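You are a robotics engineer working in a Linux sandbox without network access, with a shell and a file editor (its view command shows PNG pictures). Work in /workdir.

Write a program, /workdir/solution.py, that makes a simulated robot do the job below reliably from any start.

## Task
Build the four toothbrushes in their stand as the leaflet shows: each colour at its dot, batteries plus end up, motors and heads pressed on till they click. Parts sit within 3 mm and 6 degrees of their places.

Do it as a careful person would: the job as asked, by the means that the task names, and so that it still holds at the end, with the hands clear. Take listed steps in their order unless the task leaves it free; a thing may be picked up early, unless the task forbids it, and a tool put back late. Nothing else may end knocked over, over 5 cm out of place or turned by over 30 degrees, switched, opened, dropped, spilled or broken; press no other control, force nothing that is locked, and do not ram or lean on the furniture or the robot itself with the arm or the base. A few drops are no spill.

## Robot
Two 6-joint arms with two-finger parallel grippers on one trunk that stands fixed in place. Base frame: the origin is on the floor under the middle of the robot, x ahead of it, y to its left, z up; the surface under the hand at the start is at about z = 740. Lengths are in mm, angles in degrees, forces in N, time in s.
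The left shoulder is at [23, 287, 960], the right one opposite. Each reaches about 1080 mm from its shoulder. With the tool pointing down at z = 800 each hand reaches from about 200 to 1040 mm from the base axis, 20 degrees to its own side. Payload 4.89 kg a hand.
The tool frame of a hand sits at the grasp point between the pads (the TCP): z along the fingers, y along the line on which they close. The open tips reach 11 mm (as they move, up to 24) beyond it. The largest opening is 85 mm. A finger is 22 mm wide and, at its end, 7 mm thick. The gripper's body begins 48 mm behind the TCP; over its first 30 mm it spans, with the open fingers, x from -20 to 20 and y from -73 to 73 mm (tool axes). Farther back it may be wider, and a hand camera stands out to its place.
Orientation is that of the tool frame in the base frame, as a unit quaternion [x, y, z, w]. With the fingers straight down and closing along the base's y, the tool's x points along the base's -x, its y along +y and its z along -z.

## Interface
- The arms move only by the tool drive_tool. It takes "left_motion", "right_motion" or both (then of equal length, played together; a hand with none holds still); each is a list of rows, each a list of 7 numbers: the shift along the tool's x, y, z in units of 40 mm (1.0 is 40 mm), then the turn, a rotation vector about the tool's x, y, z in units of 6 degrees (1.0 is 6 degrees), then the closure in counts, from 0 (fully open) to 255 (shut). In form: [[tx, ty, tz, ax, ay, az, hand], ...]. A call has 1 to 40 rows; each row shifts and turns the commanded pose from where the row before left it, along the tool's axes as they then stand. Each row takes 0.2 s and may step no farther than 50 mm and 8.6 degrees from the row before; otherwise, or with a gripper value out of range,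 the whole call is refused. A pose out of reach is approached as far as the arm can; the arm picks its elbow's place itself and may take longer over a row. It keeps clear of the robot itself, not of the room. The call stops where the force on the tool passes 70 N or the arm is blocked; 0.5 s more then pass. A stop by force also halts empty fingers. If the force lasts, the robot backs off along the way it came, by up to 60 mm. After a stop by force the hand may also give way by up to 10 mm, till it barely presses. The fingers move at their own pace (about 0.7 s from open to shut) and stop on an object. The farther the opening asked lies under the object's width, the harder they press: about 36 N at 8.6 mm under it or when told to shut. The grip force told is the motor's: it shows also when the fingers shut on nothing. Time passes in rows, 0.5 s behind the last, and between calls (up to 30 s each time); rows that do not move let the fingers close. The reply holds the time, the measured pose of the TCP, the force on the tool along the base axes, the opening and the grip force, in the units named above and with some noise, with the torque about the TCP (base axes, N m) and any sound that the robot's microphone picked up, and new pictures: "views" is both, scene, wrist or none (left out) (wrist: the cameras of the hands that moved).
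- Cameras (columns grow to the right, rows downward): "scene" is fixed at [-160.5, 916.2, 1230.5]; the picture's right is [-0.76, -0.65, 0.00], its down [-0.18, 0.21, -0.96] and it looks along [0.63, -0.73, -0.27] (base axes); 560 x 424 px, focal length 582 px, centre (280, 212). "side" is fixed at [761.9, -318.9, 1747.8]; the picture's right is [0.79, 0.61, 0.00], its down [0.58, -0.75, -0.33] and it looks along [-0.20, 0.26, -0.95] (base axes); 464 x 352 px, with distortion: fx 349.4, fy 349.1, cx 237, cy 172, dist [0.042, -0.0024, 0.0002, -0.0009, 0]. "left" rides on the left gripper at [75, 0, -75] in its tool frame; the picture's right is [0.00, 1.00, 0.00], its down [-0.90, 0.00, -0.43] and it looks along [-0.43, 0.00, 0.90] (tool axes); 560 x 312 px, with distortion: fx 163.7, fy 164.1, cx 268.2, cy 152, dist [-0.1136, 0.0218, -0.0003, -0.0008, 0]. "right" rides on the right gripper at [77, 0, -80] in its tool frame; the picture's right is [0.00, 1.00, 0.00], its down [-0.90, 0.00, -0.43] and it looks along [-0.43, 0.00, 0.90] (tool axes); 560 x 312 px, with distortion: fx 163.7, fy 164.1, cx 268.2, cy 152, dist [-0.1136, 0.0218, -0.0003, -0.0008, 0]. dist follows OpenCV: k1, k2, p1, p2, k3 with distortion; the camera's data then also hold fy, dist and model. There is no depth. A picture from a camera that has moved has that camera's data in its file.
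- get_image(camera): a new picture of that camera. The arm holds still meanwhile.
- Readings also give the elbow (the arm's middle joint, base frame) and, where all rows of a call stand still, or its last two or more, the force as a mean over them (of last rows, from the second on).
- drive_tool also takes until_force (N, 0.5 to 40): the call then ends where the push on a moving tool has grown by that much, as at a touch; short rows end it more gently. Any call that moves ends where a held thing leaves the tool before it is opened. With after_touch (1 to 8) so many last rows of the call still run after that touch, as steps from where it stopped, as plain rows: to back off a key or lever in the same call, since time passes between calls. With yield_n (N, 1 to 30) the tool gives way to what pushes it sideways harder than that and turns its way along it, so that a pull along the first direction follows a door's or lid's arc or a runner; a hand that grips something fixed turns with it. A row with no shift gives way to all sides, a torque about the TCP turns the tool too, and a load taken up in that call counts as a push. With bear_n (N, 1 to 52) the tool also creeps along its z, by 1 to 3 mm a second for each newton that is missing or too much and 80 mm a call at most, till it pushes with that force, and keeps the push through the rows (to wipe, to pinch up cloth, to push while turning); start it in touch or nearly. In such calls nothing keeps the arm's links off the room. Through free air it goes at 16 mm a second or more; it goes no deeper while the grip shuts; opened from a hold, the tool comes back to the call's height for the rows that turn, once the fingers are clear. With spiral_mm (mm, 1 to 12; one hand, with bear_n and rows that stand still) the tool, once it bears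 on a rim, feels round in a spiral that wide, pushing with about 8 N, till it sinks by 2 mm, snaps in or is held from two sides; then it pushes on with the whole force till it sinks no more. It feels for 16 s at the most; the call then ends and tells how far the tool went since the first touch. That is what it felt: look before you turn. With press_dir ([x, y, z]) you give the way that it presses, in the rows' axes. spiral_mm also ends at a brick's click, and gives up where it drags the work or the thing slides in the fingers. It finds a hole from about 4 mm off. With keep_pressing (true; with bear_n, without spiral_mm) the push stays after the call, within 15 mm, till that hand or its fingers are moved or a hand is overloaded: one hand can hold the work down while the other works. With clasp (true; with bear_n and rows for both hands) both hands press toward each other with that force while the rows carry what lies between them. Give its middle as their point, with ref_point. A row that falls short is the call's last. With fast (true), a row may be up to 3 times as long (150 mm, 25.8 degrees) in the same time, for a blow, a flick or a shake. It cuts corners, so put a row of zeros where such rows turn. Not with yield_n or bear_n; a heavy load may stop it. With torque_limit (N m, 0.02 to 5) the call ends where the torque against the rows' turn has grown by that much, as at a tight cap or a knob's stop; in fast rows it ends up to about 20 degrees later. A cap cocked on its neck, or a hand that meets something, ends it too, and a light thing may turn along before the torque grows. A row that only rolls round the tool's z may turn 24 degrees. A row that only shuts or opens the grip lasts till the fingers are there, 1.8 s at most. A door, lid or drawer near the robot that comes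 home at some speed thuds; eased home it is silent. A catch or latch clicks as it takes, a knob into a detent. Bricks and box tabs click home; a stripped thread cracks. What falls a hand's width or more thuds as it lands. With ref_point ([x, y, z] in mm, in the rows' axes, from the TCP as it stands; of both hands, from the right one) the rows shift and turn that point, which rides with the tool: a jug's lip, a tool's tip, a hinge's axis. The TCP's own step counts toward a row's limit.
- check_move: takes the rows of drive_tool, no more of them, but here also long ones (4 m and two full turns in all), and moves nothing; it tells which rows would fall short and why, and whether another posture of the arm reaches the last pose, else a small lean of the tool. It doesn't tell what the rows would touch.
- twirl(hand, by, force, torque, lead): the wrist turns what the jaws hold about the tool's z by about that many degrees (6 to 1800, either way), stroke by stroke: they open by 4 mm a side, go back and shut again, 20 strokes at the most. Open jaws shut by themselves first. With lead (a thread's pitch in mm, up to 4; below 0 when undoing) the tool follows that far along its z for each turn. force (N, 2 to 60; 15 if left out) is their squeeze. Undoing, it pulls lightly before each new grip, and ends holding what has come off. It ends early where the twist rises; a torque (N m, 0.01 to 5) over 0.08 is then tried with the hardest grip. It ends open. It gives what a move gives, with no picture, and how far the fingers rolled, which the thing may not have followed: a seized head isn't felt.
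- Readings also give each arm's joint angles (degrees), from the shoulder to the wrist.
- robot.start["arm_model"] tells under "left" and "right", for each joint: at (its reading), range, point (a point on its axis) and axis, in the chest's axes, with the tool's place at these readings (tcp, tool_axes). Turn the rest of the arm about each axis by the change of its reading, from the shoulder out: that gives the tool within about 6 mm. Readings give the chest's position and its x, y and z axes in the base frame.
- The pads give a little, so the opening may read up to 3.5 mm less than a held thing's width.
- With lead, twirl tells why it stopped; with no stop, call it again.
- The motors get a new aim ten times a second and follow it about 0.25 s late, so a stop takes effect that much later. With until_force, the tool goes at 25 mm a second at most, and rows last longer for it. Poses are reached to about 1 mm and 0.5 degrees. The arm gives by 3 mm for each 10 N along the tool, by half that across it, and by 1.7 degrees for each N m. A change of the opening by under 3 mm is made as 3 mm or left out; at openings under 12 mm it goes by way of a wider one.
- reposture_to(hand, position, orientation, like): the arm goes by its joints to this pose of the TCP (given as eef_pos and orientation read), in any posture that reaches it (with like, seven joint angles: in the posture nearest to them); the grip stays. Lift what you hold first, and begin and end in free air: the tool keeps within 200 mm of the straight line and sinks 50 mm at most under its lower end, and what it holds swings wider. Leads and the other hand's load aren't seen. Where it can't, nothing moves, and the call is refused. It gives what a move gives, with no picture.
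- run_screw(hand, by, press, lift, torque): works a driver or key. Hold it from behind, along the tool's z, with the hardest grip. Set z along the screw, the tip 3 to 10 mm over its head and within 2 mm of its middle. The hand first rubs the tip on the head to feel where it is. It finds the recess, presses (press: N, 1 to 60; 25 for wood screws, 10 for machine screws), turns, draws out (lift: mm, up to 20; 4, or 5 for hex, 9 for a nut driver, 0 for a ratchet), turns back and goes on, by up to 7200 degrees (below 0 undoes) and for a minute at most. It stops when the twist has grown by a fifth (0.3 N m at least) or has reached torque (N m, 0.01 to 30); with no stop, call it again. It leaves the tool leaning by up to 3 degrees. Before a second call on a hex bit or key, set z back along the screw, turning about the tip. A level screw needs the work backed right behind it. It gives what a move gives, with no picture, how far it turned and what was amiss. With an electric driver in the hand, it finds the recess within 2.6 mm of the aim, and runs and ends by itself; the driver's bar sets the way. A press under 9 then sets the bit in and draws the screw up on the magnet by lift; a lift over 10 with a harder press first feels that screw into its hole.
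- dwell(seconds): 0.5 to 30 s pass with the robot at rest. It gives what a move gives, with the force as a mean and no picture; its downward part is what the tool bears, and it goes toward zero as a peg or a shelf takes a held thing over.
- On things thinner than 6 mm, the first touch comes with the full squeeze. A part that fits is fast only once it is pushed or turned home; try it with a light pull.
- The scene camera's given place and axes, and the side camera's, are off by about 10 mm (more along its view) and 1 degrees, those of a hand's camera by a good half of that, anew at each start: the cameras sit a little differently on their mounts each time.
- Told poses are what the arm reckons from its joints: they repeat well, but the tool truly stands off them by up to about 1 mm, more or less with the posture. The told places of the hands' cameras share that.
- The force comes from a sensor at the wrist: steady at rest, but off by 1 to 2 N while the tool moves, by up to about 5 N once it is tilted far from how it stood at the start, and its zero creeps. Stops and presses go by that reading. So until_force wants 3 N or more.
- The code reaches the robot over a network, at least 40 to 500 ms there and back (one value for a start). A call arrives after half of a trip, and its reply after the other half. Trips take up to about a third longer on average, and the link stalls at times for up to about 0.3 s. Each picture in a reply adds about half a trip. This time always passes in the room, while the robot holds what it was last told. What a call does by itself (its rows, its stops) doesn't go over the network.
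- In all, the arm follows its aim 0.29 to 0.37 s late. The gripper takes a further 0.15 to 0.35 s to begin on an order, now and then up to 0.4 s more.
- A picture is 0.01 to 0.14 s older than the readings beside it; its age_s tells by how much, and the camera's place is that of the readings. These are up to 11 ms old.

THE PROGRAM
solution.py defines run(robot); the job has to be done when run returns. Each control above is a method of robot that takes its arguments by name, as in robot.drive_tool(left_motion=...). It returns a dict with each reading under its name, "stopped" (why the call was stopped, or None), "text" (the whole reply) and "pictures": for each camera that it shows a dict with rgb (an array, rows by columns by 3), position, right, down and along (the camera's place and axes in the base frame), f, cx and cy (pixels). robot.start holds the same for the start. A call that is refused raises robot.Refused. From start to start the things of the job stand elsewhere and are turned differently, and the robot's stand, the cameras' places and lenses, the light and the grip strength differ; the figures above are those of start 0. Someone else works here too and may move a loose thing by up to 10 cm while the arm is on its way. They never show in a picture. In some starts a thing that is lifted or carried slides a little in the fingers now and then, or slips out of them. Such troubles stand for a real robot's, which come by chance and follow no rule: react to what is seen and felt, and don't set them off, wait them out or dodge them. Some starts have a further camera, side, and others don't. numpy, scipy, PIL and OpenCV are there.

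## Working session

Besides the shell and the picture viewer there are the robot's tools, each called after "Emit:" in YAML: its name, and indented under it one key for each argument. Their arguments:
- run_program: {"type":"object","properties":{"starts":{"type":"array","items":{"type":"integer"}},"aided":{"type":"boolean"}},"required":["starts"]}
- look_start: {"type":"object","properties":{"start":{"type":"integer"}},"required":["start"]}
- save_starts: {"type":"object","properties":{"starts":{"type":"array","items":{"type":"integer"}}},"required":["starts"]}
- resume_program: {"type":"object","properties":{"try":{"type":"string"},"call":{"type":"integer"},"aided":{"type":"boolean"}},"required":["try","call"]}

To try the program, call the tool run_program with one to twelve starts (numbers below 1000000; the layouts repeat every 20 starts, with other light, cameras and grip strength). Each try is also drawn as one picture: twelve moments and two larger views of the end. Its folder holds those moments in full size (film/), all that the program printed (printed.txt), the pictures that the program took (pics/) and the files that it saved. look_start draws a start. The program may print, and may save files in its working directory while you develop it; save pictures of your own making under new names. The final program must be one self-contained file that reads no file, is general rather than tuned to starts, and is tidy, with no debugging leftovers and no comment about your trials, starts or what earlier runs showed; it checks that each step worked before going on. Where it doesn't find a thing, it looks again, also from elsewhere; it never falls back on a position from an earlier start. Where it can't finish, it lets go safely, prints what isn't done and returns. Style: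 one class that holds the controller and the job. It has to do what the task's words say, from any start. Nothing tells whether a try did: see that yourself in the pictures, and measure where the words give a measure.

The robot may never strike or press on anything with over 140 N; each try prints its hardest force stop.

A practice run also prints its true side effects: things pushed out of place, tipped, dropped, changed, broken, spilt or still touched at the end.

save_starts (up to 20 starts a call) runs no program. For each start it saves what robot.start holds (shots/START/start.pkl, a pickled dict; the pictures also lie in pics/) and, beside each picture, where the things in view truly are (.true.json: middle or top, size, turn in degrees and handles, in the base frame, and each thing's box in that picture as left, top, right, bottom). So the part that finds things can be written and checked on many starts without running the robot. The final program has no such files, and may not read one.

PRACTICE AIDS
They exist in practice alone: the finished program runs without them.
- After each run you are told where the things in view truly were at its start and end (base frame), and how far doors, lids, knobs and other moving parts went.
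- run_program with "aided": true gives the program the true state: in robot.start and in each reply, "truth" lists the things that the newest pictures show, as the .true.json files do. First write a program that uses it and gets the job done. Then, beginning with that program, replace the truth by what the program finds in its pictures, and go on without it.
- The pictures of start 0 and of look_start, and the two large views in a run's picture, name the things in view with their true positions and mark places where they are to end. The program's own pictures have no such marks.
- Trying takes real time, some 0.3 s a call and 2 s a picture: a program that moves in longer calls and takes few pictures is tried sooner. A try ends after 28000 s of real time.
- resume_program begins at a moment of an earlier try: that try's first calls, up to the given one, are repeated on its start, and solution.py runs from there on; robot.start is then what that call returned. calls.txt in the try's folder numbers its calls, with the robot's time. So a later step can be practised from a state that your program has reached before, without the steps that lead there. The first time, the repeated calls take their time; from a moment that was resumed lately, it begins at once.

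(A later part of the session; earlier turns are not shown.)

```bash
cd /workdir && ls && wc -l src/*.py
```

```text
base.py
both.sh
cal1.py
cals.pkl
cam.py
dat.py
ed.py
exp1.py
exp2.py
exp3.py
exp4.py
exp5.py
exp6.py
exp7.py
exp8.py
exp9.py
fix0.pkl
m2.py
m3.py
meas.py
o1.txt
o2.txt
offl.py
pics
runs
sheet.py
shots
solution.py
src
start0
t_cal.py
t_col.py
t_dbg.py
t_dim.py
t_find.py
t_find2.py
t_fine.py
t_fine2.py
t_leaf.py
t_look.py
t_mos.py
v
  111 src/a_geom.py
  103 src/b_cam.py
  195 src/c_solids.py
  391 src/d_find.py
  800 total
```

```bash
cd /workdir && cat src/a_geom.py src/b_cam.py
```

```text
"""Build four toothbrushes in their stand: barrels, batteries, motors, heads.

Lengths are in mm and angles in degrees. Everything is reckoned in the bench frame: its origin lies
on the board under the middle of the stand's row of holes, x points away from the dots, z is up.
"""
from functools import lru_cache
from itertools import product
from types import SimpleNamespace as Record

import cv2
import numpy as np
from scipy import ndimage
from scipy.optimize import least_squares
from scipy.spatial.transform import Rotation

cv2.setNumThreads(1)

HANDS = ('left', 'right')
COLOURS = ('red', 'yellow', 'green', 'blue')
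UP = np.array([0.0, 0.0, 1.0])

# The fixtures, as boxes: x from, x to, y from, y to, top.
TABLE_IN_BASE = 740.0
TABLE = (-250, 600, -615, 615, -12)
BOARD = (-198, 102, -350, 350, 0)
STAND = (-48, 32, -125, 125, 33)
RACKS = ((11, 43, -331, -148, 14), (6, 48, 144, 336, 14), (-124, -92, 149, 331, 14))
TRAY = (146, 430, 345, 625, 48)
FIXTURES = (TABLE, BOARD, STAND, TRAY) + RACKS
HOLES = np.array([[0.0, y, 8.0] for y in (90, 30, -30, -90)])
DOTS = HOLES + [-32, 0, 25.6]
DOT_RADIUS = 6.8
# Every hole of the stand and the racks: x, y, floor, radius.
WELLS = ([(*hole, 12.6) for hole in HOLES] + [(27, -165 - 50 * k, 6, 7.7) for k in range(4)]
         + [(27, 165 + 50 * k, 4, 12.8) for k in range(4)] + [(-108, 165 + 50 * k, 4, 7.9) for k in range(4)])

# The leaflet leans back on its easel. Its two dark pictures are given across and up the sheet.
LEAFLET_WIDTH, LEAFLET_HEIGHT, LEAFLET_LEAN = 420, 297, 28
LEAFLET_PRINTS = (((-58.5, 48), (-192.5, 48), (-192.5, 92), (-58.5, 92)),
                  ((86, 50), (86, 36), (-29, 18), (-40, 32), (-40, 49), (70, 67)))

# The parts, turned about their axes: height, radius and the surface from there to the next point.
PROFILES = {
    'barrel': ((0, 0, 'plain'), (0, 7.6, 'paint'), (0, 11.85, 'paint'), (75, 11.85, 'paint'), (75, 7.6, 'plain'),
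               (75, 0, '')),
    'battery': ((0, 0, 'paint'), (0, 7, 'paint'), (33, 7, 'metal'), (49, 7, 'metal'), (49, 0, '')),
    'motor': ((0, 0, 'plain'), (0, 7, 'white'), (8, 7, 'plain'), (8, 11.8, 'paint'), (17.5, 11.8, 'white'),
              (32, 11.8, 'white'), (42, 10, 'white'), (53, 7.4, 'plain'), (53, 1.7, 'metal'), (73, 1.7, 'plain'),
              (73, 0, '')),
    'head': ((0, 0, 'plain'), (0, 6.2, 'paint'), (17, 6.1, 'paint'), (38, 3.2, 'paint'), (62, 2.9, 'tuft'),
             (63, 6.5, 'tuft'), (75.5, 6.5, 'tuft'), (75.5, 0, '')),
}
# Circles that show as edges: height, radius.
RIMS = {'barrel': ((0.6, 11.7), (74.4, 11.9)), 'battery': ((0.3, 6.9), (33, 7), (48.4, 6.6)),
        'motor': ((0, 6.5), (7.9, 11.8), (17.6, 11.6), (52.4, 7)), 'head': ((-0.4, 6.2),)}
BORE = 7.6
BUTTON_HEIGHT, BUTTON_RADIUS = 27, 4.5
TUFT_HEIGHT, TUFT_LENGTH = 69, 10.5
SHADES = COLOURS + ('black', 'white')

# The steps in their order. top: the TCP's height on a standing part; sides: where a lying one may be taken;
# mouth: the height at which a part's foot enters its place; seat: the height of its foot when it is home.
KINDS = {
    'barrel': Record(width=23.4, top=70, sides=(16, 28, 40, 52), solid=(2, 73), mouth=33, seat=8),
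    'battery': Record(width=13.9, top=60, sides=(20, 26, 32), solid=(2, 47), mouth=83, seat=22),
    'motor': Record(width=24.0, top=35, sides=(14, 20, 26), solid=(9, 33), mouth=83, seat=75.5),
    'head': Record(width=12.5, top=67, sides=(9, 14, 18), solid=(1, 19), mouth=148.5, seat=128.5),
}
FRONT = np.array([-1.0, 0.0, 0.0])
OPENINGS = ((0, 4.9, 18.3, 31.3, 45.2, 58.3, 72.5, 85.3), (255, 240, 200, 160, 120, 80, 40, 0))
CAMERA = np.array([76.0, 0.0, -77.0])
PARKING = {'left': (400, 520, 1060), 'right': (400, -520, 1060)}


# ---------------------------------------------------------------- geometry

def unit(v):
    return v / np.maximum(np.linalg.norm(v, axis=-1, keepdims=True), 1e-9)


def turn(axis, degrees):
    return Rotation.from_rotvec(np.radians(degrees) * np.asarray(axis, float)).as_matrix()


def heading(degrees):
    a = np.radians(degrees)
    return np.stack([np.cos(a), np.sin(a), np.zeros_like(a)], -1)


def azimuth(v):
    return np.degrees(np.arctan2(v[1], v[0]))


def wrap(degrees):
    return (degrees + 180) % 360 - 180


def angle_between(a, b):
    return np.degrees(np.arccos(np.clip(np.dot(a, b), -1, 1)))


def swing(start, end, share=1.0):
    """The shortest turn, or a share of it, that takes one direction to another."""
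    return turn(unit(np.cross(start, end)), share * angle_between(start, end))


def attitude(yaw=0.0, pitch=0.0, roll=0.0):
    """Tool axes: fingers down and the camera towards -x, then turned; pitch > 0 lifts the camera."""
    return turn(UP, yaw) @ np.diag([-1.0, 1.0, -1.0]) @ turn([0, 1, 0], pitch) @ turn([1, 0, 0], roll)


# ---------------------------------------------------------------- cameras

def make_view(picture):
    """A picture with its lens and its told place in the base frame."""
    u, _, vt = np.linalg.svd(np.array([picture['right'], picture['down'], picture['along']]).T)
    place, axes = np.array(picture['position'], float), u @ vt
    return Record(rgb=picture['rgb'], told=(place, axes), p=place, R=axes,
                  focal=np.array([picture['f'], picture.get('fy', picture['f'])]),
                  centre=np.array([picture['cx'], picture['cy']]) - 0.5,
                  dist=np.array(picture.get('dist', np.zeros(5)), float))


def place_view(view, calibration):
    """Put a view into the bench frame. calibration: the mount's shift and turn, the bench's origin and yaw."""
    p, R = view.told
    back = turn(UP, -calibration[9])
    view.p = back @ (p + R @ calibration[:3] - calibration[6:9])
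    view.R = back @ R @ turn(calibration[3:6], 1)


def project(view, points):
    kind = points.dtype.type
    q = (points - view.p.astype(kind)) @ view.R.astype(kind)
    depth = np.maximum(q[..., 2], 1)
    x, y = np.clip(q[..., 0] / depth, -4, 4), np.clip(q[..., 1] / depth, -4, 4)
    k1, k2, p1, p2, k3 = view.dist.astype(kind)
    r2 = np.minimum(x * x + y * y, 7)
    gain = 1 + r2 * (k1 + r2 * (k2 + r2 * k3)) + 2 * (p1 * y + p2 * x)
    return np.stack([x * gain + p2 * r2, y * gain + p1 * r2], -1) * view.focal.astype(kind) + view.centre.astype(kind)


def sample(image, pixels):
    flat = np.ascontiguousarray(pixels, np.float32).reshape(-1, 2)
    rows = np.resize(flat, (len(flat) // 1024 + 1, 1024, 2))
    values = cv2.remap(image, rows, None, cv2.INTER_LINEAR, borderMode=cv2.BORDER_CONSTANT)
    return values.reshape((-1,) + image.shape[2:])[:len(flat)].reshape(pixels.shape[:-1] + image.shape[2:])


def in_frame(view, pixels, border=4):
    size = np.array(view.rgb.shape[1::-1])
    return np.all((pixels > border) & (pixels < size - 1 - border), axis=-1)


def plane_grid(xs, ys, z):
    x, y = np.meshgrid(xs, ys, indexing='ij')
    return np.stack([x, y, np.full(x.shape, z)], -1).astype(np.float32)


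def find_dots(view):
    """The four dots on the dark stand, in the base frame, from left to right, or None."""
    step = 1.5
    grid = plane_grid(np.arange(300, 1000, step), np.arange(-450, 450, step), TABLE_IN_BASE - TABLE[4] + DOTS[0, 2])
    image = sample(view.rgb, project(view, grid)).astype(np.float32)
    top, chroma = image.max(2), np.ptp(image, axis=2)
    response = cv2.GaussianBlur(chroma, (0, 0), 2) - cv2.GaussianBlur(chroma, (0, 0), 6)
    offset = np.hypot(*np.mgrid[-10:11, -10:11]) * step
    ring = ((offset > 10.5) & (offset < 14)).astype(np.float32)
    dark = cv2.filter2D(top, -1, ring / ring.sum()) < 0.8 * cv2.GaussianBlur(top, (0, 0), 1.5)
    even = cv2.dilate(chroma, ring.astype(np.uint8)) < 0.6 * cv2.GaussianBlur(chroma, (0, 0), 1.5)
    peaks = np.argwhere((response == ndimage.maximum_filter(response, 9)) & (response > 4) & dark & even)
    places = grid[tuple(peaks.T)].astype(float)
    best, least = None, 7.0
    for first in places:
        for last in places:
            if abs(np.linalg.norm(first - last) - 180) < 32 and first[1] - last[1] > 100:
                gaps = np.linalg.norm(np.linspace(first, last, 4)[:, None] - places, axis=2)
                if gaps.min(1).max() < least:
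                    best, least = places[gaps.argmin(1)], gaps.min(1).max()
    return best


def dot_centre(view, dot):
    """The pixel of the middle of a dot that lies near this place, or None where it isn't in plain view."""
    centre, offsets = np.array(dot, float), plane_grid(*[np.arange(-11.5, 11.6, 0.5)] * 2, 0)
    radius = np.linalg.norm(offsets, axis=2)
    for _ in range(3):
        pixels = project(view, centre + offsets)
        patch = sample(view.rgb.astype(np.float32), pixels)
        around = patch[(radius > 9.7) & (radius < 11.5)]
        contrast = patch[radius < 3.5].mean(0) - np.median(around, 0)
        share = (patch - np.median(around, 0)) @ contrast / max(contrast @ contrast, 1)
        weight = np.clip((share - 0.25) / 0.5, 0, 1) * (radius < 10)
        if not in_frame(view, pixels).all() or np.ptp(contrast) < 15 or weight.sum() < 1:
            return None
        centre += (offsets * weight[..., None]).sum((0, 1)) / weight.sum()
    round_enough = 0.7 < weight.sum() / 4 / (np.pi * DOT_RADIUS ** 2) < 1.4
    alone = np.abs(share[(radius > 9.7) & (radius < 11.5)]).max() < 0.4
    return project(view, centre) if round_enough and alone else None


def adjust(sightings, calibration):
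    """The calibration that best explains sightings of the dots: (view, number of the dot, pixel)."""
    def misses(x):
        out = []
        for view, k, pixel in sightings:
            place_view(view, x)
            out.append(project(view, DOTS[k]) - pixel)
        return np.concatenate(out + [x[:3] / 60, x[3:6] / 4])

    result = least_squares(misses, calibration, loss='soft_l1', f_scale=0.3, x_scale=[1, 1, 1, .3, .3, .3, 1, 1, 1, .3])
    return result.x, float(np.median(np.abs(misses(result.x)[:-6])))
```

```bash
cd /workdir && cat src/c_solids.py
```

```text
# ---------------------------------------------------------------- solids

def ramp(value, low, high):
    return np.clip((value - low) / (high - low), 0, 1)


def within(box, points, border=0.0):
    x, y = points[..., 0], points[..., 1]
    return (x > box[0] - border) & (x < box[1] + border) & (y > box[2] - border) & (y < box[3] + border)


def make_reliefs():
    """Height maps of the fixtures: as they surely bear a part, and widened for close work and for travel."""
    grid = plane_grid(np.arange(-300, 400), np.arange(-650, 650), 0)
    solid = np.full(grid.shape[:2], TABLE[4], np.float32)
    for box in FIXTURES:
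        solid[within(box, grid)] = box[4]
    true = solid.copy()
    for x, y, floor, radius in WELLS:
        true[np.hypot(grid[..., 0] - x, grid[..., 1] - y) < radius] = floor
    return {'true': true, 'bearing': cv2.erode(true, np.ones((3, 3))),
            'close': cv2.dilate(solid, np.ones((5, 5))), 'wide': cv2.dilate(solid, np.ones((25, 25)))}


def ground(points, relief='true'):
    """The height of the fixtures under these points."""
    heights = RELIEFS[relief]
    cells = np.clip(np.round(points[..., :2] + [300, 650]).astype(int), 0, np.array(heights.shape) - 1)
    return heights[cells[..., 0], cells[..., 1]]


def make_shape(kind):
    """Short rings that make up a part's surface."""
    profile, rings = PROFILES[kind], []
    for (s0, r0, surface), (s1, r1, _) in zip(profile, profile[1:]):
        length = np.hypot(s1 - s0, r1 - r0)
        count = int(np.ceil(length / 5))
        for t in (np.arange(count) + 0.5) / count:
            rings.append((s0 + t * (s1 - s0), r0 + t * (r1 - r0), (r0 - r1) / length, (s1 - s0) / length,
                          length / count, surface))
    s, r, endwise, outward, width, surface = map(np.array, zip(*rings))
    corners = np.array([point[:2] for point in profile], float)
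    return Record(s=s, r=r, endwise=endwise, outward=outward, width=width, surface=surface, corners=corners,
                  length=corners[-1, 0], middle=np.average(s[surface == 'paint'], weights=r[surface == 'paint']))


RELIEFS = make_reliefs()
SHAPES = {kind: make_shape(kind) for kind in PROFILES}


def make_part(kind, colour, base, axis, facing=None):
    """facing is the way that a motor's button or a head's bristles point, where that is known."""
    return Record(kind=kind, colour=colour, base=np.array(base, float), axis=unit(np.array(axis, float)), facing=facing)


def moved(part, place, axes):
    """A part that is given in a frame with this place and these axes, as seen from outside that frame."""
    facing = None if part.facing is None else axes @ part.facing
    return make_part(part.kind, part.colour, place + axes @ part.base, axes @ part.axis, facing)


def relative(part, place, axes):
    return moved(part, -axes.T @ place, axes.T)


def along(part, s):
    return part.base + np.multiply.outer(s, part.axis)


def middle(part):
    return along(part, SHAPES[part.kind].length / 2)


def tilt(part):
    return angle_between(part.axis, UP)


def radius_at(kind, s):
    corners = SHAPES[kind].corners
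    return np.interp(s, corners[:, 0] + 1e-6 * np.arange(len(corners)), corners[:, 1], left=0, right=0)


def spokes(axis, degrees):
    """Directions square to an axis."""
    first = unit(np.cross(axis, UP if abs(axis[2]) < 0.7 else [0.0, 1.0, 0.0]))
    return heading(degrees)[..., :2] @ [first, np.cross(axis, first)]


def skin(part):
    """Points all over a part."""
    shape = SHAPES[part.kind]
    s, r = np.r_[shape.s, shape.corners[:, 0]], np.r_[shape.r, shape.corners[:, 1]]
    points = (along(part, s)[:, None] + r[:, None, None] * spokes(part.axis, np.arange(0, 360, 30))).reshape(-1, 3)
    if part.kind == 'head':
        ways = spokes(part.axis, np.arange(0, 360, 30)) if part.facing is None else part.facing[None]
        tips = along(part, TUFT_HEIGHT + np.array([-5, 5]))[:, None] + TUFT_LENGTH * ways
        points = np.vstack([points, tips.reshape(-1, 3)])
    return points


def depth_inside(part, points):
    s = (points - part.base) @ part.axis
    off = np.linalg.norm(points - along(part, s), axis=-1)
    return np.minimum(radius_at(part.kind, s) - off, np.minimum(s, SHAPES[part.kind].length - s))


def height_over_ground(kind, bases, axes):
    shape = SHAPES[kind]
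    s, r = np.r_[shape.s, shape.corners[:, 0]][:, None], np.r_[shape.r, shape.corners[:, 1]][:, None]
    lowest = bases[:, None] + s * axes[:, None] + r * unit(axes * axes[:, 2:] - UP)[:, None]
    return (lowest[..., 2] - ground(lowest, 'bearing')).min(1)


def leaflet_frame(pose):
    """The middle of the leaflet's foot and its axes: into the sheet, across it and up it. pose: x, y, yaw."""
    return np.array([pose[0], pose[1], TABLE[4]]), turn(UP, pose[2]) @ turn([0, 1, 0], LEAFLET_LEAN)


def leaflet_gap(pose, points):
    foot, axes = leaflet_frame(pose)
    q = (points - foot) @ axes
    top = TABLE[4] + LEAFLET_HEIGHT * axes[2, 2]
    return np.maximum(np.maximum(-q[..., 0] - 3, np.abs(q[..., 1]) - LEAFLET_WIDTH / 2), points[..., 2] - top)


def finger_reach(opening):
    """How far the fingertips lie beyond the TCP."""
    return np.sqrt(57.15 ** 2 - (opening / 2 - 4.9) ** 2) - 32


def box_gap(points, low, high):
    outside = np.abs(points - (np.array(low) + high) / 2) - (np.array(high) - low) / 2
    return np.linalg.norm(np.maximum(outside, 0), axis=-1) + np.minimum(outside.max(-1), 0)


def gripper_gap(points, opening):
    """How far points, given in the tool frame, are from the gripper and its camera."""
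    x, y, back = np.abs(points[..., 0]), np.abs(points[..., 1]), -points[..., 2]
    tip, half = -finger_reach(opening), opening / 2
    outer = np.interp(back, [tip + 3, tip + 6, tip + 44, 66, 100, 110],
                      [half + 7.5, half + 13, half + 32, max(half + 32, 67), 69, 41])
    thick = np.interp(back, [tip + 35, tip + 40, 72, 80], [11, 20, 20, 40])
    parts = np.stack([x - thick, np.maximum(y - outer, np.minimum(half - y, 48 - back)), tip - back, back - 200], -1)
    body = np.linalg.norm(np.maximum(parts, 0), axis=-1) + np.minimum(parts.max(-1), 0)
    return np.minimum(body, np.minimum(box_gap(points, (52, -18, -128), (104, 18, -66)),
                                       box_gap(points, (-52, -20, -130), (60, 20, -80))))


@lru_cache(64)
def gripper_points(opening, step):
    """Points on the gripper's surface, in the tool frame."""
    lattice = np.stack(np.meshgrid(np.arange(-54, 108, step), np.arange(-76, 77, step),
                                   np.arange(finger_reach(opening), -180, -step)), -1).reshape(-1, 3)
    gap = gripper_gap(lattice, opening)
    corners = np.stack(np.meshgrid([-11, -4, 4, 11], np.outer([-1, 1], opening / 2 + np.array([0, 7.5])).ravel(),
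                                   finger_reach(opening)), -1).reshape(-1, 3)
    return np.vstack([corners, lattice[(gap < 0) & (gap > -step)]])


def make_arm(model, chest):
    """The lengths of an arm, which has a turret, two links in one plane and a wrist that is set off from it."""
    points, side = np.array(model['point']) + chest, np.array(model['axis'][1])
    tcp, fingers = np.array(model['tcp']) + chest, np.array(model['tool_axes'][2])
    hand = (tcp - points[5]) @ fingers
    wrist = tcp - hand * fingers

    def in_plane(a, b):
        return np.linalg.norm(np.cross(a - b, side))

    return Record(base=points[0], upper=in_plane(points[1], points[3]), fore=in_plane(points[3], points[4]),
                  link=in_plane(points[4], wrist), hand=hand, offset=(wrist - points[0]) @ side,
                  spin=model['range'][6][1] - 8)


def posture(arm, place, fingers):
    """An arm with its elbow up (base frame): the tool's y at zero spin and balls round its links; None out of reach."""
    wrist = place - arm.hand * fingers
    radius = max(np.linalg.norm((wrist - arm.base)[:2]), 200)
    ahead = heading(azimuth(wrist - arm.base) - np.degrees(np.arcsin(arm.offset / radius)))
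    side = np.array([-ahead[1], ahead[0], 0])
    link = unit(np.cross(fingers, side))
    knee = wrist - arm.link * link
    end = knee - arm.offset * side
    span = np.linalg.norm(end - arm.base)
    if not 250 < span < arm.upper + arm.fore - 8 or abs(fingers @ side) > 0.9 or min(wrist[0], knee[0]) < 200:
        return None
    line = (end - arm.base) / span
    forward = (arm.upper ** 2 - arm.fore ** 2 + span ** 2) / (2 * span)
    elbow = arm.base + forward * line + np.sqrt(arm.upper ** 2 - forward ** 2) * np.cross(line, side)
    balls = np.vstack([np.linspace(wrist + 45 * fingers, wrist - 15 * fingers, 3), (wrist + knee) / 2,
                       np.linspace(knee + 0.15 * arm.offset * side, end - 0.15 * arm.offset * side, 6),
                       np.linspace(end, elbow, 8)[1:5]])
    return Record(across=np.cross(link, fingers), balls=balls, radius=46)
```

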